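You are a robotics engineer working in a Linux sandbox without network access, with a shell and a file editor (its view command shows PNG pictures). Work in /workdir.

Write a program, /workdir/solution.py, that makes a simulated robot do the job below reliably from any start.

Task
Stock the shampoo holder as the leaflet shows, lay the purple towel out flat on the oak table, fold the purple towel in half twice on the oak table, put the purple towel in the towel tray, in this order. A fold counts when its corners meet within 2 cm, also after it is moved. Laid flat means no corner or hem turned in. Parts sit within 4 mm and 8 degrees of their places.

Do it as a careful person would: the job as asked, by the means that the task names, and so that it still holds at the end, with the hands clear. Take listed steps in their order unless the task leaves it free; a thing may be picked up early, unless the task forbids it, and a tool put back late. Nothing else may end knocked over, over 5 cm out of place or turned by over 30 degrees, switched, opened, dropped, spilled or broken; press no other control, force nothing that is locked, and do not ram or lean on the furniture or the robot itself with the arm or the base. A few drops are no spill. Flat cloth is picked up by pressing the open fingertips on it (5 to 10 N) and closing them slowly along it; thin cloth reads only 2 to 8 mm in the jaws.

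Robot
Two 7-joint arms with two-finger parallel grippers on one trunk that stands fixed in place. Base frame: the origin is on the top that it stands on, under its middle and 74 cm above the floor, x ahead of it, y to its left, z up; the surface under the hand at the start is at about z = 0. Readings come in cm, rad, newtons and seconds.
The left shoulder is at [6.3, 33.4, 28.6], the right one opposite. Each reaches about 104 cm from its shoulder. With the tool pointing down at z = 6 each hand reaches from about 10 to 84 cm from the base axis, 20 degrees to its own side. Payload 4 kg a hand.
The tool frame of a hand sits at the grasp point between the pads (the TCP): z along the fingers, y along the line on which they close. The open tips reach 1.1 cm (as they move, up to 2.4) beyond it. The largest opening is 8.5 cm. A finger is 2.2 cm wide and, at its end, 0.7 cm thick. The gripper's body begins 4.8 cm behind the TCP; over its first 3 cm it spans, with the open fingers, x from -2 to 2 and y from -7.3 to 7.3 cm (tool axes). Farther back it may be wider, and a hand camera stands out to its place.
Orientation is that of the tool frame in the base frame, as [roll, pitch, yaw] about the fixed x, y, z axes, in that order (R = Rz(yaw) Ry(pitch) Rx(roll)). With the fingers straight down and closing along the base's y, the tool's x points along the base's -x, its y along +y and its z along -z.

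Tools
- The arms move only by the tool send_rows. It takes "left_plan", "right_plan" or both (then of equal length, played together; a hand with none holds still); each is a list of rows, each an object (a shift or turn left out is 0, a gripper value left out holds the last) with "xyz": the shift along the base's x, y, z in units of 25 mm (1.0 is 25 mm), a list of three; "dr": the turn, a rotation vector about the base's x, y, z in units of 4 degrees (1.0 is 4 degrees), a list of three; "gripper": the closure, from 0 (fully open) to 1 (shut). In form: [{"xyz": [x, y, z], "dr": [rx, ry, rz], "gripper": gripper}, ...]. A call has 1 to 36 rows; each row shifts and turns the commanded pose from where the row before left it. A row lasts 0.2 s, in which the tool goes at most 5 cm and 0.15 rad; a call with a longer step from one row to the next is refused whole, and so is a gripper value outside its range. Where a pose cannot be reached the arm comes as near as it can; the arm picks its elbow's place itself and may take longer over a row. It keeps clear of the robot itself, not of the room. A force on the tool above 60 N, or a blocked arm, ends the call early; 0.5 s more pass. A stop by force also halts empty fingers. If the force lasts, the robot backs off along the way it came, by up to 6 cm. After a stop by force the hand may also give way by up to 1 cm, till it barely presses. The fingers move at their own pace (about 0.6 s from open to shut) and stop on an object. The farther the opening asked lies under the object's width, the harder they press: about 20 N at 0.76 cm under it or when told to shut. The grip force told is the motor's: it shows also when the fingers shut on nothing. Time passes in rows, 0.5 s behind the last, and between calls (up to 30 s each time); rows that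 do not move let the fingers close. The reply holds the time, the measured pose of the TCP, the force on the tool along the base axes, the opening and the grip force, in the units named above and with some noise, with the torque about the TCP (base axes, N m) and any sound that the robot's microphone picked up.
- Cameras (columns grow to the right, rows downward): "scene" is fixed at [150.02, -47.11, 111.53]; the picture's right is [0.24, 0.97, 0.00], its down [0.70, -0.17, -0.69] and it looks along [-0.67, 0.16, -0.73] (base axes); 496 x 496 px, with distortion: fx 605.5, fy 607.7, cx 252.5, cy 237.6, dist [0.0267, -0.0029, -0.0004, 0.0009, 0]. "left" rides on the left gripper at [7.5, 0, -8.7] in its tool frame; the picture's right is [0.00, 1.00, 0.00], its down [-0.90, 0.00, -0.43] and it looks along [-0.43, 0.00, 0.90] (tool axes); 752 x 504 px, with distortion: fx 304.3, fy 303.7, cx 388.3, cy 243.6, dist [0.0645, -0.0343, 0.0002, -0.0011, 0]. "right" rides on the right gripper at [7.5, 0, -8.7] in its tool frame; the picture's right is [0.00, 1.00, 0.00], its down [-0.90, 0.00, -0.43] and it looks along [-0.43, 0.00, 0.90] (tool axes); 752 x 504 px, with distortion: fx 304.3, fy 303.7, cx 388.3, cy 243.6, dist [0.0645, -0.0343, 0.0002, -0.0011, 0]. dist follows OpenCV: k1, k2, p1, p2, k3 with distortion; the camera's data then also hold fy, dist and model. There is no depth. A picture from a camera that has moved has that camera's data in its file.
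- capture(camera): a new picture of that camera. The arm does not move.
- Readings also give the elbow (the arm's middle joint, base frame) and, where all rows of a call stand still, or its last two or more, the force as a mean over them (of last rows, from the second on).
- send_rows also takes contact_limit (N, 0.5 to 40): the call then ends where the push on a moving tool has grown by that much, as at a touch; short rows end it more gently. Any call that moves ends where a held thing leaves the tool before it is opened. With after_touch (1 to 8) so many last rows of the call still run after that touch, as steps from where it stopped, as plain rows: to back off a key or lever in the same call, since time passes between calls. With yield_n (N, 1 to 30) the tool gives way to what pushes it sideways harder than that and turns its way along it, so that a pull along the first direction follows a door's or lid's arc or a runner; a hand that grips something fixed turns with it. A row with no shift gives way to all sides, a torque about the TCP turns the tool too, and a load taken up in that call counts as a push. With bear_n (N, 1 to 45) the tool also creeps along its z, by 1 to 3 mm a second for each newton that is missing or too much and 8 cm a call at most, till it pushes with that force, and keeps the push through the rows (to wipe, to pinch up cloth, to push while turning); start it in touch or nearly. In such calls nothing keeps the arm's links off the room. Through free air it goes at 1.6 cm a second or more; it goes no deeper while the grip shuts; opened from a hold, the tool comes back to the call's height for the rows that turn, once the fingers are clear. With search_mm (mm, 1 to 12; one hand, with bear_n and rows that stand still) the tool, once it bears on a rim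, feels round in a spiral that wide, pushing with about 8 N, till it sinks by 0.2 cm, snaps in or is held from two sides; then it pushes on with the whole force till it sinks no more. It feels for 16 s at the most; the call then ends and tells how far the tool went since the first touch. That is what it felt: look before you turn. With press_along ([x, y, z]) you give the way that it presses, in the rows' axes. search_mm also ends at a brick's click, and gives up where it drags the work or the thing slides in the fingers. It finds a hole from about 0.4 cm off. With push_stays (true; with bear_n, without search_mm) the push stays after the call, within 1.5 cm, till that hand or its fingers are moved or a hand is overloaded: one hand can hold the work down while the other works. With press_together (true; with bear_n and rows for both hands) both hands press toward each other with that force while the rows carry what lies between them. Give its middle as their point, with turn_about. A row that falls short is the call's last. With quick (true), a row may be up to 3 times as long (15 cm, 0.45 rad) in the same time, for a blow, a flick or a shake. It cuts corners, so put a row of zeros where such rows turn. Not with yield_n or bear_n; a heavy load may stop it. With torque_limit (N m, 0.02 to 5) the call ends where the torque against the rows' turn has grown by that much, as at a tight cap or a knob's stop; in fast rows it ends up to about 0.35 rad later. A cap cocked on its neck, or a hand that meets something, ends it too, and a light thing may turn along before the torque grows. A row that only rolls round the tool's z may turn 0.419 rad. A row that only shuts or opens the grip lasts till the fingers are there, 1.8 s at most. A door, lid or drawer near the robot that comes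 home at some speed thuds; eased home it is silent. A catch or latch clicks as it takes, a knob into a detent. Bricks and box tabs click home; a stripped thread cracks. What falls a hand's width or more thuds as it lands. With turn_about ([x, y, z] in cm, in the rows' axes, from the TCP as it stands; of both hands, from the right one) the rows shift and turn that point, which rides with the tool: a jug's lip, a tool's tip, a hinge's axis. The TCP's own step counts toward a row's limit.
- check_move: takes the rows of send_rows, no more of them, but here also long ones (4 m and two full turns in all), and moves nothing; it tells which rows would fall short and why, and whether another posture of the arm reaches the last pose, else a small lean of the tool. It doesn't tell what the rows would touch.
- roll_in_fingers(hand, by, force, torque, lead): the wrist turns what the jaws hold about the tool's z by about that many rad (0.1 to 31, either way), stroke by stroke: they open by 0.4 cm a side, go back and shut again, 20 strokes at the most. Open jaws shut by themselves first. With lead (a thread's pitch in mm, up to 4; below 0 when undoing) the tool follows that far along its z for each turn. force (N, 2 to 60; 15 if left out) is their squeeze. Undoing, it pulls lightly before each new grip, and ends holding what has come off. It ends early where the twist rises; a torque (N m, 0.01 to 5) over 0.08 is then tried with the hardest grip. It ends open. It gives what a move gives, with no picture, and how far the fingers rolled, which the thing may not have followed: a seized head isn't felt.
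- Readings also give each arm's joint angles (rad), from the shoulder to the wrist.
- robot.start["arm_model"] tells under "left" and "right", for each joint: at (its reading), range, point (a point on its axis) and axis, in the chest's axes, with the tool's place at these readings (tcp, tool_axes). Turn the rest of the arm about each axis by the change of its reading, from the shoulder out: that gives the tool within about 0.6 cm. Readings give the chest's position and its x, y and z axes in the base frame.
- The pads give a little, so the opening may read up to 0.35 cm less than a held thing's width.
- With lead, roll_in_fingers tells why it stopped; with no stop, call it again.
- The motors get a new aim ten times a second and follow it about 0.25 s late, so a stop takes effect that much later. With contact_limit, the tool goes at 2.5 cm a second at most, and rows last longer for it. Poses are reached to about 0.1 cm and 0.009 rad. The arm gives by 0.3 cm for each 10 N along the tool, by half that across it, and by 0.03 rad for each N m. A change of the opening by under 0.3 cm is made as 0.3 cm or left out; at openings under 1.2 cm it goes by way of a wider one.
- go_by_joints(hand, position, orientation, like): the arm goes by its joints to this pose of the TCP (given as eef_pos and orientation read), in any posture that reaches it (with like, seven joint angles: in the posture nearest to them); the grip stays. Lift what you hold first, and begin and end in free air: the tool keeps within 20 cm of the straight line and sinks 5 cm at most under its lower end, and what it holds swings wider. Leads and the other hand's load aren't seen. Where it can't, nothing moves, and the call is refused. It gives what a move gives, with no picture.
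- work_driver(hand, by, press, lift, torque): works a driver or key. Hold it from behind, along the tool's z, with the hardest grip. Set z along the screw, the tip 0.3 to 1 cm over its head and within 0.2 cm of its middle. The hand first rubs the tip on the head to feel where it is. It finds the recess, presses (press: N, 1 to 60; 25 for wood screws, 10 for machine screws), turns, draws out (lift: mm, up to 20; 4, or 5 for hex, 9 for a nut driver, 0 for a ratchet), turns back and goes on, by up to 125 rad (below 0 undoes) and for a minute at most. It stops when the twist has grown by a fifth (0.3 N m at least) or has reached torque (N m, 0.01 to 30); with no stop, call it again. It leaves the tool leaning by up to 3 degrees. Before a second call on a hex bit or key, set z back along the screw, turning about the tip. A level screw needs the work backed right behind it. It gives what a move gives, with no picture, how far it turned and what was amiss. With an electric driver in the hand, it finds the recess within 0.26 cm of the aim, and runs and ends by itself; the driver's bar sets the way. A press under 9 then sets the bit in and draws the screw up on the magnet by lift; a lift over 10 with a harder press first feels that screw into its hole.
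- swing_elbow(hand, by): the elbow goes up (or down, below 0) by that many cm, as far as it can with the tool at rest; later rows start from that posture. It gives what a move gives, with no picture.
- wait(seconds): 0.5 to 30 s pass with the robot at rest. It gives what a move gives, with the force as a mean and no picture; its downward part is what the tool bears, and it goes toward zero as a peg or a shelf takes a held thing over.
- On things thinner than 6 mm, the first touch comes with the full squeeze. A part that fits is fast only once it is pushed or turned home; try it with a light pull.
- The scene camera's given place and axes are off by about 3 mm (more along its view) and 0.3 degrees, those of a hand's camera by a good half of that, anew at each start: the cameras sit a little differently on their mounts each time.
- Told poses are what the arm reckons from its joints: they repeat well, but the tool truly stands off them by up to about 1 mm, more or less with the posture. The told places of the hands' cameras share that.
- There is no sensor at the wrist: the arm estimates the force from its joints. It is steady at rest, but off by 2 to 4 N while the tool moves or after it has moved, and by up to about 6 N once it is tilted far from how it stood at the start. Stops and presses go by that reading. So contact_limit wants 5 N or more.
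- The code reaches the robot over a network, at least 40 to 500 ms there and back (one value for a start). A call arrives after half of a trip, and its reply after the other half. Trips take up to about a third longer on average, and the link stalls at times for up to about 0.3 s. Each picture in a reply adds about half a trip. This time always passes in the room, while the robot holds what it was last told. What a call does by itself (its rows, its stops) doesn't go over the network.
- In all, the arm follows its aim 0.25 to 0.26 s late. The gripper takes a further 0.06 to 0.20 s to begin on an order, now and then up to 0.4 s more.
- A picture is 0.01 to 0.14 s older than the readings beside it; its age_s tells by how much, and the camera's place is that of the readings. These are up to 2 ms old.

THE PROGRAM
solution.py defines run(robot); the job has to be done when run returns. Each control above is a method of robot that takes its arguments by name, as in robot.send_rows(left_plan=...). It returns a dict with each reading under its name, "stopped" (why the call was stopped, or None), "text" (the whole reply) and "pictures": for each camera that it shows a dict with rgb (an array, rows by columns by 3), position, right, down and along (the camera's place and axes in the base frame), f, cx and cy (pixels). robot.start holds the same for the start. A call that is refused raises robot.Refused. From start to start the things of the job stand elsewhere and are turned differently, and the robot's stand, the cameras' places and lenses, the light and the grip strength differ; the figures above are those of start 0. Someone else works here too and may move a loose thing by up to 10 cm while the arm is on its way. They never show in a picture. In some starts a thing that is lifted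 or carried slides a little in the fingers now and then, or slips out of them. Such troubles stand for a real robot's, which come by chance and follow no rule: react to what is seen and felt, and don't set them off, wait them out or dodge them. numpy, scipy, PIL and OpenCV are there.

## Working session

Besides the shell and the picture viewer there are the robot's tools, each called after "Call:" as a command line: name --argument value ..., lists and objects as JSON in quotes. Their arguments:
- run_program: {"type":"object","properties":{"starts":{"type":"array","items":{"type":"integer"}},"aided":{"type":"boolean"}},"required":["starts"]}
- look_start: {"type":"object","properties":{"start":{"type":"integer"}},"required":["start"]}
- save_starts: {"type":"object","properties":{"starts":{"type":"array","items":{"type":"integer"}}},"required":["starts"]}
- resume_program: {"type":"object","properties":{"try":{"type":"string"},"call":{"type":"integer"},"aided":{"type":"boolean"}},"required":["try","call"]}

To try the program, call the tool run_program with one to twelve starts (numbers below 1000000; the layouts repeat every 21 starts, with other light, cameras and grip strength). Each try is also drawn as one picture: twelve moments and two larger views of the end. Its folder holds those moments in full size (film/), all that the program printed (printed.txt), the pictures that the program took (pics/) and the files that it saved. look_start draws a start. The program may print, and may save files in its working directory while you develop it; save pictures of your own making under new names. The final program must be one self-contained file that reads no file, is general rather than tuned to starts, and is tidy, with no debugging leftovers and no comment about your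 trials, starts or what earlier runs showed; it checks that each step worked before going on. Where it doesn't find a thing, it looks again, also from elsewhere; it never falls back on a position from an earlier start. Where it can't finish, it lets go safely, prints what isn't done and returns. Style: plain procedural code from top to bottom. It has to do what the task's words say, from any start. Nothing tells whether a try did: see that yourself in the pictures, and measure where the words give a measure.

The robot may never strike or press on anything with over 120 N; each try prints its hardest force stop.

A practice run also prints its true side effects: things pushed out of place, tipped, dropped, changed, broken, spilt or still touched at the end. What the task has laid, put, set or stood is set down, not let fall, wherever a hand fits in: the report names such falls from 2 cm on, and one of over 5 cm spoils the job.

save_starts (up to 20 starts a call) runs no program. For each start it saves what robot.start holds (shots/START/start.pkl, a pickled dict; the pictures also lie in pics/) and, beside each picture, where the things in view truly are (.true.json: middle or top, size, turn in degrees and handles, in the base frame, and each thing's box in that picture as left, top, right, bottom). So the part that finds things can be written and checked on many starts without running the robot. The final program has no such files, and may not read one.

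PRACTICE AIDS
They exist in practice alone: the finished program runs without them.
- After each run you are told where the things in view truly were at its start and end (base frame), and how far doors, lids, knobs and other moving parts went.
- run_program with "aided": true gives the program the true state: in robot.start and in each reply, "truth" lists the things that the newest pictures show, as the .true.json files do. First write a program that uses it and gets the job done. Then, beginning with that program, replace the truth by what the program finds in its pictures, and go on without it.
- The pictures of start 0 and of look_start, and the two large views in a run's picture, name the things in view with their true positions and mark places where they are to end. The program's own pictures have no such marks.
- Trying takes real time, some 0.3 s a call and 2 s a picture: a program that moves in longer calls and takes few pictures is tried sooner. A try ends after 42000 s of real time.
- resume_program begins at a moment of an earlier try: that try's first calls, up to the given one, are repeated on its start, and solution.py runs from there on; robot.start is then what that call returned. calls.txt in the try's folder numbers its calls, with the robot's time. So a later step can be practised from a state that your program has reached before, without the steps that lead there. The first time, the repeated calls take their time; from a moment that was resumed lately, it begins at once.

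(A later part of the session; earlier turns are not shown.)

```bash
cd /workdir && cat src/d_towel.py
```

```text
# ---------------------------------------------------------------- seeing the towel

TOWEL = np.array([43.5, 26.0])
STEP = 0.2


def footprint(views, around, height):
    """The outline of the largest purple patch, anticlockwise in even steps, and its points at which no view sees on."""
    fine = 0.15
    cells = around[:2] + np.stack(np.meshgrid(*[np.arange(-48, 48, fine)] * 2), -1)
    purple, known = np.zeros((2, *cells.shape[:2]))
    for view in views[::-1]:
        values, seen = sample(view, 'purple', at_height(cells, height))
        purple, known = np.where(seen > 0, values, purple), np.maximum(known, seen)
    mask = cv2.morphologyEx((purple > 0.5).astype(np.uint8), cv2.MORPH_OPEN, np.ones((3, 3)))
    mask = cv2.morphologyEx(mask, cv2.MORPH_CLOSE, cv2.getStructuringElement(cv2.MORPH_ELLIPSE, (9, 9)))
    contours = cv2.findContours(mask, cv2.RETR_EXTERNAL, cv2.CHAIN_APPROX_NONE)[0]
    if max(map(cv2.contourArea, contours), default=0) * fine ** 2 < 15:
        return None, None
    columns, rows = max(contours, key=cv2.contourArea)[::-1, 0].T
    hidden = ndimage.minimum_filter(known, 7, mode='constant')[rows, columns] == 0
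    points = ndimage.gaussian_filter1d(cells[rows, columns], 1.5, axis=0, mode='wrap')
    points = np.vstack([points, points[:1]])
    run = np.r_[0, np.cumsum(length(np.diff(points, axis=0)))]
    outline = np.stack([np.interp(np.arange(0, run[-1], STEP), run, axis) for axis in points.T], -1)
    return outline, cells[rows, columns][hidden]


def box_of(outline):
    """The place, with x along the long side, and the size of the smallest rectangle round an outline."""
    centre, size, angle = cv2.minAreaRect(outline.astype(np.float32))
    return np.r_[centre, np.radians(angle) + (size[0] < size[1]) * np.pi / 2], np.sort(size)[::-1]


def area(outline):
    return cv2.contourArea(outline.astype(np.float32))


def note_towel(place, size):
    world['towel'] = np.array(place, float)
    blocks['towel'] = [(*place, *np.maximum(size / 2 - 2, 0), 2.0, 3.0)]


def spot_towel(views):
    """Notes roughly where the towel lies, from views of the whole table."""
    patches, count = ndimage.label((from_above(views, 'purple', 1.5)[0] > 0.7) & (within(world['table'], TABLE) > 0))
    if count == 0:
        raise Trouble('the towel was not found')
    note_towel(*box_of(GRID[patches == 1 + np.argmax(np.bincount(patches.ravel())[1:])]))


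def observe_towel(height=0.4):
    """Looks at the towel from above till its whole outline is seen, and returns that."""
    views, target = [], world['towel']
    for _ in range(7):
        views.append(without(look_over(target, world['towel'][2] + np.pi / 2), ['leaflet'] + list(PARTS)))
        outline, hidden = footprint(views, world['towel'], height)
        if outline is None:
            spot_towel(tour(0.15))
            views, target = [], world['towel']
        elif len(hidden) > 3 and len(views) < 4:
            target = hidden[random.integers(len(hidden))]
        else:
            note_towel(*box_of(outline))
            log('towel', r1(world['towel'], 2), r1(box_of(outline)[1], 2), 'area', r1(area(outline) / TOWEL.prod(), 3), len(views), tt())
            return outline
    raise Trouble('the towel was not found')


def find_tips(outline):
    """The outline's convex tips, each as (likeness to a true corner, index, point, directions of its two edges)."""
    index, legs = np.arange(len(outline)), []
    for steps in (np.arange(3, 21), -np.arange(3, 21)):
        points = outline[(index[:, None] + steps) % len(outline)]
        middle = points.mean(1)
        along = unit(points[:, 9:].mean(1) - points[:, :9].mean(1))
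        legs.append((middle, along, ((points - middle[:, None]) * normal(along)[:, None]).sum(-1).std(1)))
    (first, ahead, rough), (second, behind, uneven) = legs
    angles = bearing(behind) - bearing(ahead)
    angles %= 2 * np.pi
    crossing = first + ahead * (((second - first) * normal(behind)).sum(-1) / np.minimum(-np.sin(angles), -0.2))[:, None]
    blunt = length(crossing - outline)
    flaws = ((angles - np.pi / 2) / 0.35) ** 2 + (rough ** 2 + uneven ** 2) / 0.15 ** 2 + (blunt / 0.7) ** 2
    flaws[angles > 2.6] = np.inf
    best = index[(flaws == ndimage.minimum_filter1d(flaws, 31, mode='wrap')) & np.isfinite(flaws)]
    return [(1 / (1 + flaws[i] / 2), i, crossing[i] if blunt[i] < 0.8 else outline[i], (ahead[i], behind[i])) for i in best]


def flat_corners(outline):
    """The four corners, anticlockwise and beginning with a long edge, if the towel lies flat; else None."""
    tips = sorted(find_tips(outline), key=lambda tip: -tip[0])[:4]
    if len(tips) < 4 or tips[-1][0] < 0.5 or area(outline) < 0.96 * TOWEL.prod():
        return None
    corners = np.array([tip[2] for tip in sorted(tips, key=lambda tip: tip[1])])
    corners = np.roll(corners, int(length(corners[1] - corners[0]) < length(corners[2] - corners[1])), 0)
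    sides = length(np.roll(corners, -1, 0) - corners).reshape(2, 2)
    skew = length(corners[2] - corners[0]) - length(corners[3] - corners[1])
    log('flat?', r1(sides, 2), r1(skew, 2), r1([tip[0] for tip in tips], 2))
    return corners if (abs(sides - TOWEL) < (1.5, 1.0)).all() and abs(skew) < 2.0 else None


def rim_point(outline, origin, way):
    """Where a line from inside leaves the outline."""
    offsets = outline - origin
    near = (abs(offsets @ normal(way)) < 1.0) & (offsets @ way > 0)
    return origin + way * (np.median(offsets[near] @ way) if near.any() else 0.0)


# ---------------------------------------------------------------- handling cloth

# Ways to take an edge: the opening, the finger that stays (1 inner, -1 outer) and how far inside the edge it stands,
# the height that the lower finger aims for, how much higher the inner finger is, the most roll spent on that, the
# closing per row, the least reading of a good grip, the roll at letting go, and the height of the edge.
NIP = dict(width=4.0, stays=1, pin=3.5, depth=-0.1, step=0.19, roll=0.08, pace=1.0, least=0.1, ending=0.0, top=0.4)
WIDE_NIP = dict(width=6.0, stays=1, pin=5.2, depth=-0.2, step=0.7, roll=0.3, pace=0.6, least=0.6, ending=-0.6, top=0.4)
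RIDGE = dict(width=8.0, stays=-1, pin=1.3, depth=1.1, step=0.0, roll=0.0, pace=0.5, least=1.5, ending=0.0, top=1.6)
TUG = dict(width=5.5, stays=1, pin=4.8, depth=-0.15, step=1.3, roll=0.3, pace=0.6, least=0.7, ending=0.3, top=1.5)
INSET = 1.8
LEANS = np.array([(tilt, roll) for tilt in np.arange(-5, 6) * 0.2 for roll in np.arange(-4, 5) * 0.2])
LEANED = np.array([tool(0.0, *lean) for lean in LEANS])


def at_tip(tips, rotations, width=0.8):
    """Where the TCP is when the lowest part of the fingertips is at these points."""
    across = rotations[..., 0]
    rise = at_height(across * np.clip(across[..., 2:] / 0.4, -1, 1), abs(across[..., 2]))
    return tips + 1.1 * rise + (width / 2 + 0.7) * abs(rotations[..., 2:, 1]) * UP - fingertip(width) * rotations[..., 2]


def room(hand, path, width):
    return np.minimum(slack(hand, *path), clearance(hand, path, width, ignore=['towel'], alone=True))


def tightness(gap):
    """What it costs to have little room; it rises steeply where there is none."""
    return 0.5 * np.maximum(3 - gap, 0) + 10 * np.maximum(0.5 - gap, 0)


def held_point(edge, inward, style):
    """Where the shut fingertips are after taking an edge."""
    in_tray = within(world['tray'], TRAY, edge) > 0
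    return at_height(edge + (style['pin'] - 0.3 * style['stays']) * inward, 0.4 + 0.5 * in_tray)


def lean_along(hand, grip, tips, headings):
    """Poses that take the fingertips from a grip through points, leaning as little as reach and room allow; their cost."""
    edge, inward, heading, style = grip
    rotations = turned(np.r_[heading, headings][:, None] * UP)[:, None] @ LEANED
    tips = np.vstack([held_point(edge, inward, style), tips])
    positions = at_tip(tips[:, None], rotations)
    costs = tightness(room(hand, (positions, rotations), 4.0)) + length(LEANS)
    opened = at_tip(tips[0] - at_height(inward, 0.0) * style['stays'] * (style['width'] / 2 - 0.3), rotations[0], style['width'])
    side = np.sign(inward @ normal(direction(heading)))
    costs[0] += tightness(room(hand, (opened, rotations[0]), style['width'])) + 8 * LEANS[:, 0] ** 2
    costs[0] += 1000 * (abs(LEANS[:, 1] - side * style['roll']) > 0.11)
    costs[-1] += 4 * LEANS[:, 0] ** 2 + 30 * (LEANS[:, 1] - side * style['ending']) ** 2
    changes = length(LEANS[:, None] - LEANS)
    _, wrists, _, _, twists = posture(hand, positions, rotations)
    spins, turns = bearing(wrists - SHOULDER[hand]) + twists, abs(wrap(np.diff(np.r_[heading, headings])))
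    total, origins = costs[0], []
    for k, distance in enumerate(length(np.diff(tips, axis=0))):
        long_way_round = (abs(spins[k + 1] - spins[k, :, None]) > np.pi) & (turns[k] < 1.5)
        options = total[:, None] + 30 * changes ** 2 / (distance + 1) + 50 * long_way_round
        origins.append(options.argmin(0))
        total = options.min(0) + costs[k + 1]
    chosen = [total.argmin()]
    for origin in origins[::-1]:
        chosen.insert(0, origin[chosen[0]])
    return [(positions[k, s], rotations[k, s]) for k, s in enumerate(chosen)], total.min()


def plan_hands(options):
    """The cheapest of the options for each hand, as (cost, grips, routes); the cost is infinite if it does not work.

    An option is (grip, fingertip points, headings, own cost), and a grip is (edge point, inward way, heading, style)."""
    choices = [[(hand, grip, *lean_along(hand, grip, tips, headings), extra) for grip, tips, headings, extra in own]
               for hand, own in options.items()]
    combinations = sorted(itertools.product(*choices), key=lambda picks: sum(pick[3] + pick[4] for pick in picks))
    for picks in combinations[:4]:
        routes = {hand: poses for hand, _, poses, _, _ in picks}
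        paths = through(routes, 2.5)
        gaps = [room(hand, paths[hand], 1.0).min() for hand in paths]
        gaps += [room(hand, routes[hand][0], grip[3]['width']) for hand, grip, *_ in picks]
        if len(paths) == 2:
            gaps.append(arms_apart(*[spheres(hand, *paths[hand], 3.0) for hand in paths]).min() - 3)
        if min(gaps) > -0.3:
            return sum(pick[3] + pick[4] for pick in picks), {pick[0]: pick[1] for pick in picks}, routes
    return np.inf, None, None


def cheapest(plans):
    return min(plans, key=lambda plan: plan[0], default=(np.inf, None, None))


def pinch(hand, grip, rotation):
    """Takes an edge: one fingertip presses on the cloth and stays, the other slides in along the table."""
    edge, inward, heading, style = grip
    width = style['width']
    floor = held_point(edge, inward, style)[2] - 0.4
    upright_jaws = tool(heading, np.arctan2(-rotation[2, 0], -rotation[2, 2]))

    def fingers(gap, height):
        roll, gap = min(style['step'] / (gap + 0.7), style['roll']), max(gap, 0.6)
        rotation = turned(-roll * at_height(normal(inward), 0.0)) @ upright_jaws
        middle = edge + inward * (style['pin'] - style['stays'] * gap / 2 * np.cos(roll))
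        return at_tip(at_height(middle, floor + height), rotation, gap), rotation

    travel(hand, fingers(width, 7.0), width)
    steps = np.arange(-2.0, 2.0, 0.05)
    purple, seen = sample(look(hand), 'purple', at_height(edge + steps[:, None] * inward, floor + style['top']))
    shift = steps[np.argmax(np.cumsum((0.5 - purple) * seen))]
    log('pinch', hand, r1(edge), r1(inward, 2), 'tilt', r1(np.arcsin(rotation[2, 0]), 2), 'shift', r1(shift, 2), r1(seen.mean(), 2))
    if seen.all():
        if abs(shift) > 1.8:
            raise Trouble('the towel is not where it was')
        edge = edge + shift * inward
    depth = style['depth']
    move({hand: [fingers(width, 5.0)]})
    if not move({hand: [fingers(width, depth + 1.4)]}, 0.5, contact_limit=12):
        depth += max(pose(hand)[0][2] - fingers(width, depth)[0][2] - 0.3, 0)
    gaps = np.r_[[width] * 4, np.linspace(width, 0, int(width / style['pace']) + 2)[1:], 0, 0, 0]
    heights = depth + np.r_[0.7, 0.3, np.zeros(len(gaps) - 3), 0.8]
    done = play({hand: [np.array(part) for part in zip(*map(fingers, gaps, heights))]}, gaps)
    log('   shut', done, r1(depth, 2), opening(hand), r1(force(hand)))
    if not done or opening(hand) < style['least']:
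        raise Trouble('the towel is not in the fingers')


def take_towel(grips, routes):
    if grips is None:
        raise Trouble('the towel cannot be reached where it lies')
    for hand in HANDS:
        if hand not in grips or contorted(hand):
            park(hand)
    for hand in sorted(grips, key=lambda hand: length(pose(hand)[0][:2] - world['towel'][:2])):
        pinch(hand, grips[hand], routes[hand][0][1])


def carry_towel(routes, step=2.0):
    if not move(routes, step) or min(opening(hand) for hand in routes) < 0.1:
        raise Trouble('the towel slipped')


def release_towel(hands, width):
    log('   laid', [opening(hand) for hand in hands], tt())
    paths = {}
    for hand in hands:
        position, rotation = pose(hand)
        rise = (width - 1) / 2 * abs(rotation[2, 1]) * UP
        away = unit(UP - rotation[:, 2])
        steps = np.array([0.4 * rise, 0.8 * rise, rise, rise] + [rise + gone * away for gone in (1.5, 4, 7, 10)])
        paths[hand] = position + steps, np.repeat(rotation[None], len(steps), 0)
    play(paths, np.r_[0.4 * width, 0.7 * width, [width] * 6])


def set_towel_down():
    """After a mishap: lowers whatever the hands may still hold till it touches, and lets go."""
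    hands = [hand for hand in HANDS if opening(hand) < 2.2]
    holding = [hand for hand in hands if opening(hand) > 0.1]
    for hand in hands:
        if hand not in holding:
            set_opening([hand], 3.0)
    for hand in holding:
        position, rotation = pose(hand)
        spots = position[:2] + np.linspace(0, 1, 6)[:, None] * (world['spread'][:2] - position[:2])
        lows = [leaned(hand, at_height(spot, 7.0), tool(heading_of(rotation))) for spot in spots]
        low = max(lows, key=lambda low: min(room(hand, low, 5.0), clearance(hand, low, 5.0, ignore=['towel']), 3.0))
        if position[2] > 8:
            travel(hand, low, ignore=['towel'], step=2.0)
        world['towel'][:2] = pose(hand)[0][:2]
        release_towel([hand], 5.0)


# ---------------------------------------------------------------- laying the towel out

def hands_for(first, second):
    """Which hand takes which of two points, so that the arms do not cross."""
    middle = (first + second) / 2
    return HANDS if (first - second) @ normal(unit(middle)) > 0 else HANDS[::-1]


def choose_spread():
    """A place for the flat towel that is clear of everything, with both long edges within reach of both hands."""
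    rim = polygon_outline(at_height(rectangle(TOWEL), 0.0), 3.0)(None)[0]
    rim = np.vstack([rim, at_height(rectangle(TOWEL), 0.0), 0.5 * rim])
    boxes = stand_boxes() + [box for name in blocks if name != 'towel' for box in blocks[name]]
    tilts = np.arange(-4, 5) * 0.2
    jaws = np.array([tool(flip, tilt) for flip in (0, np.pi) for tilt in tilts])

    def cost(place):
        points = placed(place, rim)
        margin = min(box_distance(points, boxes).min(), within(world['table'], TABLE, points).min() + 1)
        if margin < 0:
            return 1000 - margin
        corners = placed(place, rectangle(TOWEL - (2 * INSET, 4.0)))
        rotations = turned(place[2] * UP) @ jaws
        edges = []
        for ends in (corners[:2], corners[2:]):
            total, arms = 0.0, []
            for hand, end in zip(hands_for(*ends), ends):
                positions = at_tip(at_height(end, 0.4), rotations)
                costs = tightness(room(hand, (positions, rotations), 5.0) - 1) + 8 * np.tile(tilts, 2) ** 2
                total += costs.min()
                arms.append(spheres(hand, positions[costs.argmin()], rotations[costs.argmin()], 5.0))
            edges.append(total + tightness(arms_apart(*arms) - 6))
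        return 2 * tightness(margin - 1.5) + min(edges) + 0.5 * max(edges)

    table = world['table']
    places = [np.r_[placed(table, random.uniform(-0.5, 0.5, 2) * (np.array(TABLE) - TOWEL[1])), random.uniform(0, np.pi)]
              for _ in range(1500)]
    ranked = sorted((cost(place), *place) for place in places)
    for scatter in (4.0, 2.5, 1.5, 1.0):
        places = np.repeat(np.array(ranked[:12])[:, 1:], 10, 0) + random.normal(0, scatter, (120, 3)) * (1, 1, 0.04)
        ranked = sorted(ranked[:12] + [(cost(place), *place) for place in places])
    log('spread', r1(ranked[0], 2))
    world['spread'] = np.array(ranked[0][1:])


def corner_grips(tip, toward, style):
    """The two ways round in which a hand can take a corner by the edge that runs most nearly toward a point."""
    _, _, point, legs = tip
    along, beside = sorted(legs, key=lambda leg: -leg @ (toward - point))
    inward = normal(along) * np.sign(normal(along) @ beside)
    sharp = max(along @ beside, 0) / max(inward @ beside, 0.5)
    edge = point + along * (INSET + sharp * style['pin'] / 2)
    return [(edge, inward, bearing(along) + flip, style) for flip in (0, np.pi)]


def plan_lay(first, second, way):
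    """Takes two corners and lays the towel down on its place, moving one way across it."""
    centre, pair = world['spread'][:2], np.array([first[2], second[2]])
    across = way * normal(direction(world['spread'][2]))
    ends = placed(world['spread'], [(TOWEL[0] / 2 - INSET, 0), (INSET - TOWEL[0] / 2, 0)])
    hands = hands_for(*pair)
    ends = ends if hands_for(*ends) == hands else ends[::-1]
    span = min(length(pair[0] - pair[1]) - 2 * INSET, TOWEL[0] - 2 * INSET - 3)
    swing = wrap(bearing(ends[0] - ends[1]) - bearing(pair[0] - pair[1]))
    options = {}
    for hand, tip, partner, end, side in zip(hands, (first, second), pair[::-1], ends, (1, -1)):
        options[hand] = []
        for grip in corner_grips(tip, partner, NIP):
            heading = grip[2] + swing
            heading += wrap(2 * (world['spread'][2] - heading)) / 2
            start, line = centre - 15.5 * across, bearing(pair[0] - pair[1])
            tips = [at_height(held_point(*grip[:2], NIP), 8.0)]
            tips += [at_height(pair.mean(0) + share * (start - pair.mean(0)) + side * span / 2 * direction(line + share * swing), z)
                     for share, z in ((0.15, 24), (0.6, 29), (1.0, 29))]
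            tips += [at_height(end + shift * across, z) for shift, z in ((-15.5, 29), (-12.3, 22.3), (-2.3, 12.6), (7.2, 3.6), (10.4, 0.9))]
            headings = grip[2] + (heading - grip[2]) * np.r_[0, 0.15, 0.6, np.ones(6)]
            options[hand].append((grip, tips, headings, 0.0))
    return plan_hands(options)


def lay_by_two(grips, routes):
    """Hangs the towel by two corners, pulls the edge between them taut and lays it down."""
    take_towel(grips, routes)
    carry_towel({hand: poses[1:5] for hand, poses in routes.items()}, 2.5)
    outward = {hand: unit(at_height(routes[hand][5][0] - routes[other(hand)][5][0], 0.0)) for hand in HANDS}
    log('   hang', [r1(force(hand)) for hand in HANDS], tt())
    free = move({hand: [(routes[hand][5][0] + 0.8 * outward[hand], routes[hand][5][1])] for hand in HANDS}, 0.3, contact_limit=6)
    log('   taut', free, r1(length(pose('left')[0] - pose('right')[0])), [r1(force(hand)) for hand in HANDS], tt())
    lack = {hand: ((routes[hand][5][0] - pose(hand)[0]) @ outward[hand] + 0.4) * outward[hand] for hand in HANDS}
    carry_towel({hand: [(position - lack[hand], rotation) for position, rotation in routes[hand][5:]] for hand in HANDS})
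    state['lays'].append(np.array([pose(hand)[0][:2] for hand in HANDS]))
    release_towel(HANDS, 5.5)
    note_towel(world['spread'], TOWEL)


def plan_drag(tip, outline, hand, way):
    """Lifts the towel by one tip till it hangs free, and trails it out along its place."""
    along, middle = way * direction(world['spread'][2]), outline.mean(0)
    tips = [at_height(tip[2], 9.0), at_height((tip[2] + middle) / 2, 28.0), at_height(middle, 49.0)]
    tips += [at_height(world['spread'][:2] + shift * along, z) for shift, z in ((-21, 49), (-14, 37), (11, 10), (22, 1.1))]
    options = []
    for grip in [grip for leg in tip[3] for grip in corner_grips(tip, tip[2] + leg, NIP)]:
        heading = grip[2] + bearing(along) - bearing(-tip[3][0] - tip[3][1])
        options.append((grip, tips, [grip[2]] * 3 + [heading] * 4, 0.0))
    return plan_hands({hand: options})


def lay_by_one(grips, routes):
    take_towel(grips, routes)
    carry_towel({hand: poses[1:] for hand, poses in routes.items()}, 2.5)
    release_towel(list(grips), 5.5)
    note_towel(world['spread'], TOWEL)
    state['lays'] = []


def pair_worth(first, second, outline):
    """How much it promises to hang the towel by two tips: most for the ends of a long edge, then for any far apart."""
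    gap, steps = length(first[2] - second[2]), abs(first[1] - second[1])
    straight = min(steps, len(outline) - steps) * STEP < 1.08 * gap
    if not TOWEL[1] + 4 < gap < TOWEL[0] + 2:
        return 0.0
    corners = first[0] * second[0] * (1.3 if straight and gap > TOWEL[0] - 8 else 1.0)
    return corners + 0.15 * gap / TOWEL[0]


def open_further(outline):
    """One step toward a flat towel: by a long edge if one shows, else by the best tip.

    The longer its area has stayed the same, the more the choice is left to chance."""
    tips = find_tips(outline)
    log('tips', [(r1(tip[0], 2), r1(tip[2])) for tip in tips])
    share = area(outline) / TOWEL.prod()
    state['shares'] = [before for before in state['shares'] if abs(before - share) < 0.07] + [share]
    doubt, pairs = min(0.1 * (len(state['shares']) - 1), 0.5), []
    for pair in itertools.combinations(tips, 2) if share > (0.4 if len(state['lays']) < 3 else 0.8) else ():
        again = share < 0.8 and any(all(length(held - tip[2]).min() < 7 for tip in pair) for held in state['lays'])
        pairs.append((pair_worth(*pair, outline) * random.lognormal(0, doubt) * (0.4 if again else 1.0), pair))
    pairs = sorted((pair for pair in pairs if pair[0] > 0.1), key=lambda pair: -pair[0])[:4]
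    plan = cheapest((cost - 25 * worth, grips, routes) for worth, pair in pairs
                    for cost, grips, routes in (plan_lay(*pair, way) for way in (1, -1)))
    log('pairs', [(r1(worth, 2), r1(pair[0][2]), r1(pair[1][2])) for worth, pair in pairs], r1(plan[0]))
    if plan[1] and random.random() > doubt - 0.2:
        return lay_by_two(*plan[1:])
    tips = sorted(((tip[0] * random.lognormal(0, doubt), tip) for tip in tips), key=lambda tip: -tip[0])
    for some in (tips[:2], tips[2:]):
        plan = cheapest((cost - 40 * worth, grips, routes) for worth, tip in some for hand in HANDS
                        for cost, grips, routes in (plan_drag(tip, outline, hand, way) for way in (1, -1)))
        log('drag', r1(plan[0]))
        if plan[1]:
            return lay_by_one(*plan[1:])
    raise Trouble('no part of the towel is within reach')
```

```bash
cd /workdir && cat src/a_core.py
```

```text
"""Stock the shampoo holder, then flatten, fold and put away the purple towel.

Lengths are in cm, angles in rad. A pose is (position, rotation matrix) of a hand's TCP;
a path is the same pair with one more leading axis.
"""
import itertools
from collections import Counter
from contextlib import suppress

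import cv2
import numpy as np
from scipy import ndimage, optimize
from scipy.spatial.transform import Rotation

HANDS = ('left', 'right')
SIDE = {'left': 1, 'right': -1}
SHOULDER = {'left': np.array([6.0, 33.0, 28.6]), 'right': np.array([6.0, -33.0, 28.6])}
UPPER_ARM, FOREARM, HAND_LENGTH = 42.08, 31.43, 30.95
CAMERA = np.array([7.5, 0.0, -8.7])
OPEN = 8.5
HEADINGS = np.radians(np.arange(0, 360, 15))
UP = np.array([0.0, 0.0, 1.0])

state = {}       # the robot and its latest readings
world = {}       # name -> (x, y, yaw) of each thing as last seen
frames = {}      # name -> (foot, rotation) of each part for the holder, with z along its axis
blocks = {}      # name -> rounded boxes (x, y, yaw, half length, half width, radius, top) to keep clear of
stocked = set()  # the parts that sit in the holder
lost = set()     # the parts that have to be looked for
random = np.random.default_rng(0)


class Trouble(Exception):
    """A step did not go as planned."""


class Spoiled(Trouble):
    """The folds are not good enough, so the towel has to be laid out anew."""


# ---------------------------------------------------------------- geometry

def wrap(angle):
    return (angle + np.pi) % (2 * np.pi) - np.pi


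def length(v):
    return np.linalg.norm(v, axis=-1)


def unit(v):
    return v / np.maximum(length(v), 1e-9)[..., None]


def direction(angle):
    return np.stack([np.cos(angle), np.sin(angle)], -1)


def bearing(v):
    return np.arctan2(v[..., 1], v[..., 0])


def normal(v):
    return np.stack([-v[..., 1], v[..., 0]], -1)


def at_height(xy, z):
    xy = np.asarray(xy, float)[..., :2]
    return np.concatenate([xy, np.broadcast_to(z, xy.shape[:-1])[..., None]], -1)


def placed(place, points):
    """Points given in a thing's own frame, in the base frame."""
    points = np.array(points, float)
    axis = direction(place[2])
    points[..., :2] = place[:2] + points[..., :1] * axis + points[..., 1:2] * normal(axis)
    return points


def rectangle(size):
    return np.array([[1, 1], [-1, 1], [-1, -1], [1, -1]]) * np.array(size) / 2


def turned(vector):
    return Rotation.from_rotvec(vector).as_matrix()


def tool(heading, tilt=0.0, roll=0.0):
    """Fingers down, camera facing along heading; tilt swings the fingers forward, roll to the left."""
    return Rotation.from_euler('ZXY', [heading, roll, np.pi - tilt]).as_matrix()


def heading_of(rotation):
    return bearing(rotation[..., :2, 1]) - np.pi / 2


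def fingertip(opening):
    """How far the tips reach beyond the TCP at this opening."""
    return 5.7 * np.sqrt(1 - ((opening / 2 - 0.6) / 5.7) ** 2) - 3.3


# ---------------------------------------------------------------- reach and clearance

def pose(hand):
    reading = state['reading']
    rotation = Rotation.from_euler('xyz', reading[hand + '_orientation']).as_matrix()
    return np.array(reading[hand + '_eef_pos'], float), rotation


def opening(hand):
    return state['reading'][hand + '_width']


def force(hand):
    return np.array(state['reading'][hand + '_force'], float)


def posture(hand, position, rotation):
    """Elbow, wrist, shoulder-to-wrist span, wrist bend and wrist twist with the elbow up."""
    axis = rotation[..., 2]
    wrist = position - HAND_LENGTH * axis
    span = length(wrist - SHOULDER[hand])
    along = unit(wrist - SHOULDER[hand])
    ahead = np.clip((UPPER_ARM ** 2 - FOREARM ** 2 + span ** 2) / (2 * span), 0, UPPER_ARM)[..., None]
    elbow = SHOULDER[hand] + ahead * along + np.sqrt(UPPER_ARM ** 2 - ahead ** 2) * unit(UP - along[..., 2:] * along)
    forearm = unit(wrist - elbow)
    bend = np.arccos(np.clip((forearm * axis).sum(-1), -1, 1))
    hinge = np.cross(forearm, axis)
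    twist = np.arctan2((hinge * rotation[..., 0]).sum(-1), (hinge * rotation[..., 1]).sum(-1))
    return elbow, wrist, span, bend, -twist % (2 * np.pi)


def slack(hand, position, rotation):
    """How far inside the arm's limits each pose lies, roughly in cm; below 0 it is out of reach."""
    _, wrist, span, bend, twist = posture(hand, position, rotation)
    offset = wrist - SHOULDER[hand]
    return np.minimum.reduce([71.5 - span, span - 26.0, 30 * (1.97 - bend), 30 * (bend - 0.3),
                              20 * (np.pi - 0.3 - abs(twist - np.pi)),
                              length(offset[..., :2]) - 14.0, 20 * (2.4 - abs(bearing(offset)))])


def hand_spheres(width):
    """Spheres (x, y, z, radius) in the tool frame that cover fingers, body, camera and wrist."""
    tip = fingertip(width)
    half = [(0.55, width / 2 + 0.35, tip - 0.6, 0.6), (-0.55, width / 2 + 0.35, tip - 0.6, 0.6),
            (0, width / 2 + 0.4, tip - 2.2, 1.15), (0, width / 2 + 0.9, tip - 4.2, 1.6),
            (0, 0.25 * width + 3.2, -4.6, 1.7), (0, 0.12 * width + 4.3, -6.8, 2.1), (0, 1.6, -6.8, 2.1),
            (7.8, 3.0, -10.2, 2.3)]
    middle = [(7.8, 0, -10.2, 2.3), (5.0, 0, -12.5, 2.5), (0, 0, -11.0, 4.2)]
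    middle += [(0, 0, -z, 4.7) for z in (15, 19, 23, 27, 31)]
    return np.array(half + [(x, -y, z, r) for x, y, z, r in half] + middle)


def spheres(hand, position, rotation, width, load=None):
    """Centres and radii for hand, load and arm at each pose, and how many of them are not on the arm.

    A load is rows of (x, y, z in the tool frame, drop straight down from there, radius)."""
    own = np.insert(hand_spheres(width), 3, 0.0, axis=1)
    own = own if load is None else np.vstack([own, load])
    centres = position[..., None, :] + own[:, :3] @ np.swapaxes(rotation, -1, -2) - own[:, 3:4] * UP
    elbow, wrist = (joint[..., None, :] for joint in posture(hand, position, rotation)[:2])
    forearm = wrist + (elbow - wrist) * np.linspace(0.2, 1, 5)[:, None]
    upper_arm = elbow + (SHOULDER[hand] - elbow) * np.linspace(0.12, 0.84, 7)[:, None]
    return np.concatenate([centres, forearm, upper_arm], -2), np.r_[own[:, 4], [4.8] * 5, [5.0] * 7], len(own)


def box_distance(points, boxes):
    """Distance of each point from the nearest of the rounded boxes."""
    x, y, yaw, half_x, half_y, radius, top = np.array(boxes, float).T
    dx, dy = points[..., :1] - x, points[..., 1:2] - y
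    a = abs(dx * np.cos(yaw) + dy * np.sin(yaw)) - half_x
    b = abs(dy * np.cos(yaw) - dx * np.sin(yaw)) - half_y
    side = np.hypot(np.maximum(a, 0), np.maximum(b, 0)) + np.minimum(np.maximum(a, b), 0) - radius
    above = points[..., 2:] - top
    return (np.hypot(np.maximum(side, 0), np.maximum(above, 0)) + np.minimum(np.maximum(side, above), 0)).min(-1)


def stand_boxes(hands=HANDS):
    """The robot's camera post and the feet of the given arms."""
    feet = [(*SHOULDER[hand][:2], 0, 0, 0, 5.5, 35) for hand in hands]
    return [(0, 0, 0, 0, 0, 6.0, 16), (0, 0, 0, 0, 0, 3.5, 150)] + feet


def other(hand):
    return HANDS[1 - HANDS.index(hand)]


def arms_apart(first, second):
    gaps = length(first[0][..., :, None, :] - second[0][..., None, :, :]) - first[1][:, None] - second[1]
    return gaps.min((-1, -2))


def clearance(hand, path, width, load=None, ignore=(), alone=False):
    """The least gap to things, the stand and (unless alone) the other arm at each pose."""
    centres, radii, count = spheres(hand, *path, width, load)
    boxes = stand_boxes([other(hand)]) + [box for name in blocks if name not in ignore for box in blocks[name]]
    gap = (box_distance(centres, boxes) - radii).min(-1)
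    gap = np.minimum(gap, (box_distance(centres, stand_boxes([hand])[-1:]) - radii)[..., :count].min(-1))
    gap = np.minimum(gap, (centres[..., 2] - radii)[..., radii > 1.8].min(-1))
    if not alone:
        resting = spheres(other(hand), *pose(other(hand)), opening(other(hand)))
        gap = np.minimum(gap, arms_apart((centres, radii), resting) - 3.0)
    return gap


def leaned(hand, position, rotation, wanted=1.0):
    """The pose leaned outward or inward just enough to be within reach."""
    angles = np.array(sorted(np.arange(-0.6, 1.25, 0.05), key=abs))
    axis = at_height(-normal(unit((position - SHOULDER[hand])[:2])), 0.0)
    options = turned(angles[:, None] * axis) @ rotation
    room = slack(hand, position[None], options)
    return position, options[np.argmax(np.minimum(room, wanted))]


# ---------------------------------------------------------------- motion

def through(routes, step=4.0):
    """Paths of equal length through the way poses of each hand, none turning past the wrist's stop."""
    paths = {hand: ([], []) for hand in routes}
    for leg in range(len(next(iter(routes.values()))) - 1):
        moves, count = {}, 1
        for hand, poses in routes.items():
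            ends = poses[leg:leg + 2]
            joints = [posture(hand, *end) for end in ends]
            start, goal = (bearing(wrist - SHOULDER[hand]) + twist for _, wrist, _, _, twist in joints)
            spin = goal - start + wrap(heading_of(ends[1][1]) - heading_of(ends[0][1]) - goal + start)
            rest = Rotation.from_matrix(turned(-spin * UP) @ ends[1][1] @ ends[0][1].T).as_rotvec()
            moves[hand] = spin, rest
            count = max(count, length(ends[1][0] - ends[0][0]) / step, np.hypot(spin, length(rest)) / 0.135)
        share = np.linspace(0, 1, int(np.ceil(count)) + 1)[1:, None]
        for hand, (spin, rest) in moves.items():
            (start, rotation), (goal, _) = routes[hand][leg:leg + 2]
            paths[hand][0].append(start + share * (goal - start))
            paths[hand][1].append(turned(share * spin * UP) @ turned(share * rest) @ rotation)
    return {hand: (np.concatenate(path[0]), np.concatenate(path[1])) for hand, path in paths.items()}


def path_through(hand, poses, step=4.0):
    return through({hand: poses}, step)[hand]


def call(control, **arguments):
    try:
        reply = getattr(state['robot'], control)(**arguments)
    except state['robot'].Refused as refusal:
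        raise Trouble(f'{control} was refused: {refusal}')
    if 'left_eef_pos' in reply:
        state['reading'] = reply
    return reply


def play(paths, widths=None, **options):
    """Sends the paths, with an opening for each row if given; tells whether they ran to their end."""
    plans = {}
    for hand, (positions, rotations) in paths.items():
        here, facing = pose(hand)
        shifts = np.diff(np.vstack([here, positions]), axis=0) / 2.5
        before = np.concatenate([facing[None], rotations[:-1]])
        turns = Rotation.from_matrix(rotations @ np.swapaxes(before, 1, 2)).as_rotvec(degrees=True) / 4
        plans[hand] = [{'xyz': shift.tolist(), 'dr': turn.tolist()} for shift, turn in zip(shifts, turns)]
        if widths is not None:
            for row, width in zip(plans[hand], np.broadcast_to(widths, len(shifts))):
                row['gripper'] = float(np.clip(1 - width / OPEN, 0, 1))
    for first in range(0, len(next(iter(plans.values()))), 36):
        reply = call('send_rows', **{hand + '_plan': rows[first:first + 36] for hand, rows in plans.items()}, **options)
        for hand, (positions, rotations) in paths.items():
            here, facing = pose(hand)
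            last = min(first + 36, len(positions)) - 1
            astray = Rotation.from_matrix(facing @ rotations[last].T).magnitude()
            if reply['stopped'] or length(here - positions[last]) > 1.5 or astray > 0.12:
                return False
    return True


def move(routes, step=3.0, width=None, **options):
    """Moves each hand straight from where it is through its way poses."""
    return play(through({hand: [pose(hand)] + poses for hand, poses in routes.items()}, step), width, **options)


def set_opening(hands, width):
    row = {'gripper': float(np.clip(1 - width / OPEN, 0, 1))}
    call('send_rows', **{hand + '_plan': [row] for hand in hands})


def detours(hand, start, goal, low):
    """Ever higher and more roundabout lists of way poses between two poses; to stay low, it goes round things first."""
    positions, rotations = path_through(hand, [start, goal])

    def lifted(end, height, shift=(0.0, 0.0)):
        return leaned(hand, at_height(end[0][:2] + shift, max(height, end[0][2])), end[1])

    def roundabout(height, scatter):
        middle = random.choice(positions), random.choice(rotations)
        return [lifted(start, random.uniform(0, height), random.normal(0, 3, 2)),
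                lifted(middle, height, random.normal(0, scatter, 2)),
                lifted(goal, random.uniform(0, height), random.normal(0, 3, 2))]

    yield []
    for height in range(10, 47, 2 if low else 6):
        yield [lifted(start, height), lifted(goal, height)]
        yield from (roundabout(height, 10) for _ in range(25 * low))
    yield from (roundabout(random.uniform(12, 48), 14) for _ in range(400))


def route(hand, start, goal, width, load=None, ignore=(), step=4.0):
    """A path that is within reach and clear of everything, or None. A load is kept low and over the table."""
    ends = np.array([start[0], goal[0]]), np.array([start[1], goal[1]])
    end_gaps, end_slack = clearance(hand, ends, width, load, ignore), slack(hand, *ends)
    if arms_apart(spheres(hand, *goal, width), spheres(other(hand), *pose(other(hand)), opening(other(hand)))) < 1.5:
        return None
    for ways in detours(hand, start, goal, load is not None):
        positions, rotations = path = path_through(hand, [start] + ways + [goal], min(step, 2.5))
        if slack(hand, *path).min() < min(0, end_slack.min() - 0.3):
            continue
        if load is not None and within(world['table'], TABLE, positions).min() < min(10, within(world['table'], TABLE, ends[0]).min() - 2):
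            continue
        from_ends = length(positions[:, None] - ends[0])
        needed = np.minimum(2.5, (end_gaps - 0.3 + 0.2 * from_ends).min(1))
        if (clearance(hand, path, width, load, ignore) >= needed).all():
            return path_through(hand, [start] + ways + [goal], step)
    return None


def raise_elbow(hand):
    """The elbow drifts sideways as the wrist turns; this brings it back to the top, where all plans assume it."""
    off = posture(hand, *pose(hand))[0] - state['reading'][hand + '_elbow']
    if length(off) > 9:
        t = state['reading']['clock']
        call('swing_elbow', hand=hand, by=float(off[2] + 1))
        log('   elbow', r1(off), r1(posture(hand, *pose(hand))[0] - state['reading'][hand + '_elbow']), r1(state['reading']['clock'] - t))


def travel(hand, goal, width=None, load=None, ignore=(), step=4.0):
    """Takes a hand round all obstacles to a pose, setting its opening on the way if one is given."""
    path = route(hand, pose(hand), goal, max(opening(hand), width or 0), load, ignore, step)
    if path is None:
        raise Trouble(f'the {hand} hand has no free way')
    for first in range(0, len(path[0]), 14):
        raise_elbow(hand)
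        if not play({hand: [part[first:first + 14] for part in path]}, width):
            raise Trouble(f'the {hand} hand did not arrive')
    raise_elbow(hand)


def overhead(hand, azimuth, radius=42.0, height=42.0, tilt=-0.45):
    """A high pose, its azimuth counted toward the arm's own side."""
    azimuth *= SIDE[hand]
    return at_height(SHOULDER[hand][:2] + radius * direction(azimuth), height), tool(azimuth + np.pi, tilt)


def contorted(hand):
    """Whether the shoulder has swung through to its other posture, which lies close to the joints' stops."""
    return abs(state['reading'][hand + '_joint angles'][2]) > 1.6


def park(hand):
    goal = overhead(hand, 0.7, radius=38.0, height=38.0, tilt=-0.2)
    if length(pose(hand)[0] - goal[0]) > 1:
        travel(hand, goal, OPEN)
    if contorted(hand):
        log('   contorted', hand)
        straighten(hand, goal)


def straighten(hand, goal):
    """Lifts a hand clear, then goes to a high pose in the elbow-up posture that all plans assume."""
    position, rotation = pose(hand)
    if position[2] < 36:
        inward = unit(position - SHOULDER[hand])[:2] * np.clip(length((position - SHOULDER[hand])[:2]) - 55, 0, 6)
        move({hand: [(at_height(position[:2] - inward, 37.0), rotation)]})
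    elbow, wrist, span, bend, twist = posture(hand, *goal)
    flex = np.arccos((span ** 2 - UPPER_ARM ** 2 - FOREARM ** 2) / (2 * UPPER_ARM * FOREARM))
    joints = [-SIDE[hand] * bearing(wrist - SHOULDER[hand]), np.arccos(unit(elbow - SHOULDER[hand])[2]),
              0, flex, 0, bend, SIDE[hand] * (np.pi - twist)]
    call('go_by_joints', hand=hand, position=goal[0].tolist(), like=[float(angle) for angle in joints],
         orientation=Rotation.from_matrix(goal[1]).as_euler('xyz').tolist())


def draw_back():
    """Takes both hands up and out of the way, by their joints if no planned way gets them there."""
    for hand in sorted(HANDS, key=lambda hand: -pose(hand)[0][2]):
        try:
            park(hand)
        except Trouble:
            with suppress(Trouble):
                straighten(hand, overhead(hand, *SURVEY[0]))
```

```bash
cd /workdir && cat src/d_view.py; cat exp/r3.py
```

```text
# ---------------------------------------------------------------- measuring how the corners meet
# A folded towel's "ways" are the unit vectors toward its open end and its open side.

# Near an open corner each layer is a slab. It may be shifted, sloped, skewed and bent by usual amounts.
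SLAB = np.array([(u, v, z) for z in (0.24, -0.24) for u, v in ((0, 0), (0, -2.2), (0, -9), (-9, -9), (-9, 0), (-2.2, 0))])
SLAB_EDGES = np.array([(0, 1, 7, 6), (1, 2, 8, 7), (0, 5, 11, 6), (5, 4, 10, 11)])
SLAB_TERMS = np.c_[np.ones(12), -SLAB[:, :2] / 2.2, np.maximum(-SLAB[:, :2] / 2.2 - 1, 0)]
SLAB_CHANGES = np.array([amount * np.outer(SLAB_TERMS[:, term], np.eye(3)[axis]) for amount, term, axis in
                         ((1.2, 0, 0), (1.2, 0, 1), (0.35, 0, 2), (0.3, 1, 2), (0.3, 2, 2), (0.1, 1, 1), (0.1, 2, 0),
                          (0.15, 3, 2), (0.15, 4, 2))])
# For the four layers, from the lowest up: the usual shift of each in those amounts, and how firmly it is expected.
# The outer layers, which go round the second fold, end short of the inner ones; the lowest layer lies nearly flat.
LAYERS = 4
USUAL = np.pad([(0.3, 0.15, -2.6), (0.9, 0.1, -0.9), (0.95, 0.25, 0.6), (0.0, 0.1, 2.6)], ((0, 0), (0, 6)))
FIRMNESS = [(1, 1, 5, 10, 10, 0.3, 0.3, 10, 10)] + [(1.5, 1.5, 1, 1, 1, 0.3, 0.3, 1, 1)] * 2 + [(0.7, 0.7, 1, 1, 1, 0.3, 0.3, 1, 1)]
PATCH = 62
AIMS = np.array([tool(heading, tilt, roll) for heading in HEADINGS for tilt in np.arange(-1.0, 0.7, 0.2) for roll in (-0.4, 0, 0.4)])
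LENS = np.array([(0, 1, 0), (-0.9, 0, -0.43), (-0.43, 0, 0.9)])


def own_ways(ways):
    """The towel's axes as last seen, pointing like the given ones."""
    axes = direction(world['towel'][2] + np.arange(4) * np.pi / 2)
    return axes[np.argmax(ways @ axes.T, 1)]


def corner_of(outline, ways):
    """Where the rim lines that face these two ways meet."""
    centre, reach = world['towel'][:2], ((outline - world['towel'][:2]) @ ways.T).max(0)
    rims = [rim_point(outline, centre + (reach[1 - k] - 4) * ways[1 - k], ways[k]) for k in (0, 1)]
    return centre + ((rims - centre) * ways).sum(1) @ ways


def look_from(eye, target):
    """A view of a point from a given place, by whichever hand gets there."""
    x, y, z = (((target - eye) @ AIMS) @ LENS.T).T
    rotations = AIMS[(abs(x) < 0.8 * z) & (y > -0.5 * z) & (y < 0)]
    positions, scores = eye - rotations @ CAMERA, []
    for hand in HANDS:
        gap = np.minimum(slack(hand, positions, rotations), clearance(hand, (positions, rotations), OPEN, alone=True) - 1.5)
        gap = np.minimum(gap, positions[:, 2] - 5)
        twist = abs(posture(hand, positions, rotations)[4] - posture(hand, *pose(hand))[4])
        effort = 0.5 * twist + rotations[:, 2, 2] + 0.05 * length(positions - pose(hand)[0])
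        scores.append(np.where(gap > 0, 2 * np.minimum(gap, 1.5) - effort, -np.inf))
    if not np.isfinite(scores).any():
        raise Trouble('no viewpoint is within reach')
    side, best = np.unravel_index(np.argmax(scores), np.shape(scores))
    park(HANDS[1 - side])
    travel(HANDS[side], (positions[best], rotations[best]), OPEN)
    log('   view', tt())
    return look(HANDS[side])


def corner_patch(view, origin, axes):
    """A view's square round the open corner, as maps (edges across rows, edges across columns, weight, cloth),
    and the matrix that projects into it from the corner's own axes."""
    view = dict(view, usable=view['usable'].copy())
    for x, y, yaw, half_x, half_y, _, top in blocks['tray']:
        if length(view['position'][:2] - (x, y)) < length(view['position'][:2] - origin[:2]) + 12 and length(origin[:2] - (x, y)) < 16:
            rim = placed(np.array([x, y, yaw]), rectangle((2 * half_x + 0.3, 2 * half_y + 0.3)))
            blank_out(view, np.vstack([at_height(rim, 0.0), at_height(rim, top + 0.1)]))
    centre = np.round(project(view, origin))
    rgb, usable, purple = [cv2.getRectSubPix(view[layer].astype(np.float32), (2 * PATCH + 1,) * 2, tuple(centre.tolist()))
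                           for layer in ('rgb', 'usable', 'cloth')]
    weight = usable * np.clip((PATCH - 2 - np.hypot(*np.mgrid[-PATCH:PATCH + 1, -PATCH:PATCH + 1])) / 35, 0, 1)
    maps = []
    for axis, line in enumerate(((11, 1), (1, 11))):
        step = length(np.diff(np.log(rgb + 6), axis=axis, append=0))
        step -= ndimage.median_filter(step, line)
        crest = step >= ndimage.maximum_filter1d(step, 3, axis=axis)
        maps.append(weight * crest * cv2.dilate(purple, np.ones((5, 5))) * np.tanh(np.maximum(step - 0.01, 0) / 0.08))
    cloth = np.minimum(usable * (2 * purple - 1), weight * (2 * purple - 1))
    probes = np.array(list(itertools.product((-4, -1, 2), (-4, -1, 2), (-2, 0, 2), (1,))), float)
    points = origin + probes[:, :3] @ axes
    depths = (points - view['position']) @ view['axes'][2:].T
    pixels = np.c_[project(view, points) - centre + PATCH, np.ones(len(points))]
    return np.array(maps + [weight, cloth], np.float32), np.linalg.lstsq(probes, pixels * depths, rcond=None)[0]


def slabs(guess):
    """A guess has a row of changes for each layer, then two rows for small shifts of the pictures."""
    return SLAB + np.tensordot(guess[:-2], SLAB_CHANGES, 1)


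def draw_slabs(guess, matrices):
    """The slabs' faces, numbered, as each view would show them; the views lie one below the other."""
    points = slabs(guess).reshape(-1, 3) @ matrices[:, :3] + matrices[:, 3:]
    pixels = points[..., :2] / points[..., 2:] + 0.7 * guess[-2:, :len(matrices)].T[:, None]
    pixels = np.round(16 * pixels).astype(np.int32).reshape(len(matrices), -1, len(SLAB), 2)
    images = np.zeros((len(matrices), 2 * PATCH + 1, 2 * PATCH + 1), np.uint8)
    for image, outlines, edges in zip(images, pixels, pixels[:, :, SLAB_EDGES].copy()):
        for layer in range(len(outlines)):
            for k, face in enumerate([*edges[layer], outlines[layer, :6]]):
                cv2.fillConvexPoly(image, face, 3 * layer + k // 2 + 1, shift=4)
    return np.concatenate(images)


def slab_judge(patches, bands):
    """A score for guesses: it gains by each seen edge that a drawn one lies near, and loses by drawn ones that are not seen."""
    *edges, weight, cloth = np.concatenate([maps for maps, _ in patches], 1)
    matrices = np.array([matrix for _, matrix in patches])
    kernels = [[np.ones(np.roll((band, 1), axis), np.uint8) for band in bands] for axis in (0, 1)]
    unseen = [np.maximum(weight - sum(cv2.dilate(edge, kernel) for kernel in own), 0) for edge, own in zip(edges, kernels)]
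    crests = [(np.flatnonzero(edge), edge[edge > 0]) for edge in edges]

    def score(guess):
        faces = draw_slabs(guess, matrices)
        total = 0.12 * np.vdot(cloth, faces > 0)
        for axis, (cells, strengths) in enumerate(crests):
            drawn = (faces != np.roll(faces, -1, axis)).view(np.uint8)
            total += sum(cv2.dilate(drawn, kernel).ravel()[cells] for kernel in kernels[axis]) @ strengths / 2
            total -= 0.25 * np.vdot(unseen[axis], drawn)
        return total / len(patches)
    return score


def oddness(guess):
    """What a guess loses by being unusual, and by layers that pass through each other."""
    overlap = np.maximum(0.45 - np.diff(slabs(guess)[:, 0, 2]), 0).sum()
    return np.vdot(FIRMNESS, (guess[:-2] - USUAL) ** 2) + (guess[-2:] ** 2).sum() + 100 * overlap


def anneal(guess, judge, heat, stride, steps=300):
    best, (rows, count) = judge(guess) - oddness(guess), guess.shape
    for step in range(steps):
        trial, (turn, row) = guess.copy(), divmod(step, rows - 1)
        trial[row + (row == rows - 2) * (turn % 2)] += (random.normal(0, stride, count) * np.exp(random.uniform(-3, 0))
                                                        * (random.random(count) < 0.35))
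        value = judge(trial) - oddness(trial)
        if value > best - heat * (1 - step / steps) * random.exponential():
            guess, best = trial, value
    return best, guess


def fit_slabs(patches):
    """The guess that fits best, and how much its least seen layer adds to the score.

    Several guesses are annealed side by side, and take over single layers from each other."""
    loose, close = slab_judge(patches, (3, 7)), slab_judge(patches, (1, 3))
    pool, shifts = [], np.arange(len(SLAB_CHANGES)) < 2
    for _ in range(12):
        guess = np.pad(USUAL + random.normal(0, 0.6, USUAL.shape) * shifts, ((0, 2), (0, 0)))
        pool.append(anneal(anneal(guess, loose, 0.6, 1.5)[1], close, 0.3, 1.0))
    for turn in range(18 * LAYERS):
        index, layer = random.integers(len(pool)), turn % LAYERS
        guess, trials = pool[index][1], []
        for source, row in [pair for _, donor in pool for pair in enumerate(donor[:-2])]:
            if length(row[:2] - guess[layer, :2]) > 0.25:
                trials.append(guess.copy())
                trials[-1][layer] = row if source == layer else np.r_[row[:2], guess[layer, 2], row[3:]]
        guess = max(trials, key=lambda trial: loose(trial) - oddness(trial) + random.normal(0, 1.6), default=guess)
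        pool[index] = max(pool[index], anneal(guess, close, 0.3, 1.0), key=lambda fit: fit[0])
        pool.sort(key=lambda fit: -fit[0])
        if turn % 24 == 23:
            pool[-4:] = pool[:4]
    guess = max((anneal(guess, close, 0.1, 0.4, 600) for _, guess in pool[:3]), key=lambda fit: fit[0])[1]
    withdrawn = guess - 5 * np.eye(len(guess))[:LAYERS, :, None] * shifts
    return guess, close(guess) - max(map(close, withdrawn))


def measure_corners(corner, ways):
    """Where the layers' corners lie along the towel's ways, from the lowest layer up, seen from above and from low angles;
    and how much wider than it seems their gap may be, because one of them hardly shows."""
    in_tray = within(world['tray'], TRAY, corner) > 0
    origin, axes = at_height(corner - (1.2, 0.6) @ ways, 1.2 + 0.45 * in_tray), np.vstack([at_height(ways, 0.0), UP])
    patches, shots = [], []
    for azimuth, elevation in ((0.8, 1.55), (0.8, 1.05), (0.0, 0.5 + 0.15 * in_tray), (0.8, 0.55), (1.57, 0.45)):
        for rise in np.arange(0, 0.9, 0.2):
            with suppress(Trouble):
                eye = origin + 18.5 * (at_height(np.cos(elevation + rise) * direction(azimuth), np.sin(elevation + rise)) @ axes)
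                patches.append(corner_patch(look_from(eye, origin), origin, axes))
                shots.append(state['shots'])
                break
    if len(patches) < 2:
        raise Trouble("the towel's corners were not seen")
    guess, support = fit_slabs(patches)
    corners = slabs(guess)[:, 0, :2]
    log_corners(origin, axes, shots, corners, support)
    return corners, np.interp(support, (14, 25), (0.3, 0.0), left=np.inf)


def widest_gap(corners):
    return length(corners[..., None, :] - corners[..., None, :, :]).max((-1, -2))

LIMIT = 1400
class Timeout(BaseException): pass
_obs = observe_towel
def observe_towel(*a):
    if state['reading']['clock'] > LIMIT and (not a or a[0] < 1.0) or state['reading']['clock'] > LIMIT + 120: raise Timeout()
    return _obs(*a)
def play_strokes():
    for z in dice.permutation([1.7, 1.9, 2.1, 2.1]):
        with suppress(Trouble):
            corner = np.array(TRUTH['purple towel']['own_corners'])[:, :2].mean(0) + (0.5, 0.3) @ state['ways']
            stroke(corner, state['ways'], 1.5 * direction(dice.uniform(0, 2 * np.pi)), float(z))
_run1 = run
def run(robot):
    global dice
    dice = np.random.default_rng(int(abs(robot.start['left_eef_pos'][0]) * 1000))
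    try:
        _run1(robot)
        while state['reading']['clock'] < LIMIT:
            play_strokes()
            if state['reading']['clock'] > LIMIT - 420: break
            log('AGAIN'); put_towel_away(); log('END', tt())
    except Timeout: log('TIMEOUT')
    except Exception: log(traceback.format_exc())
```

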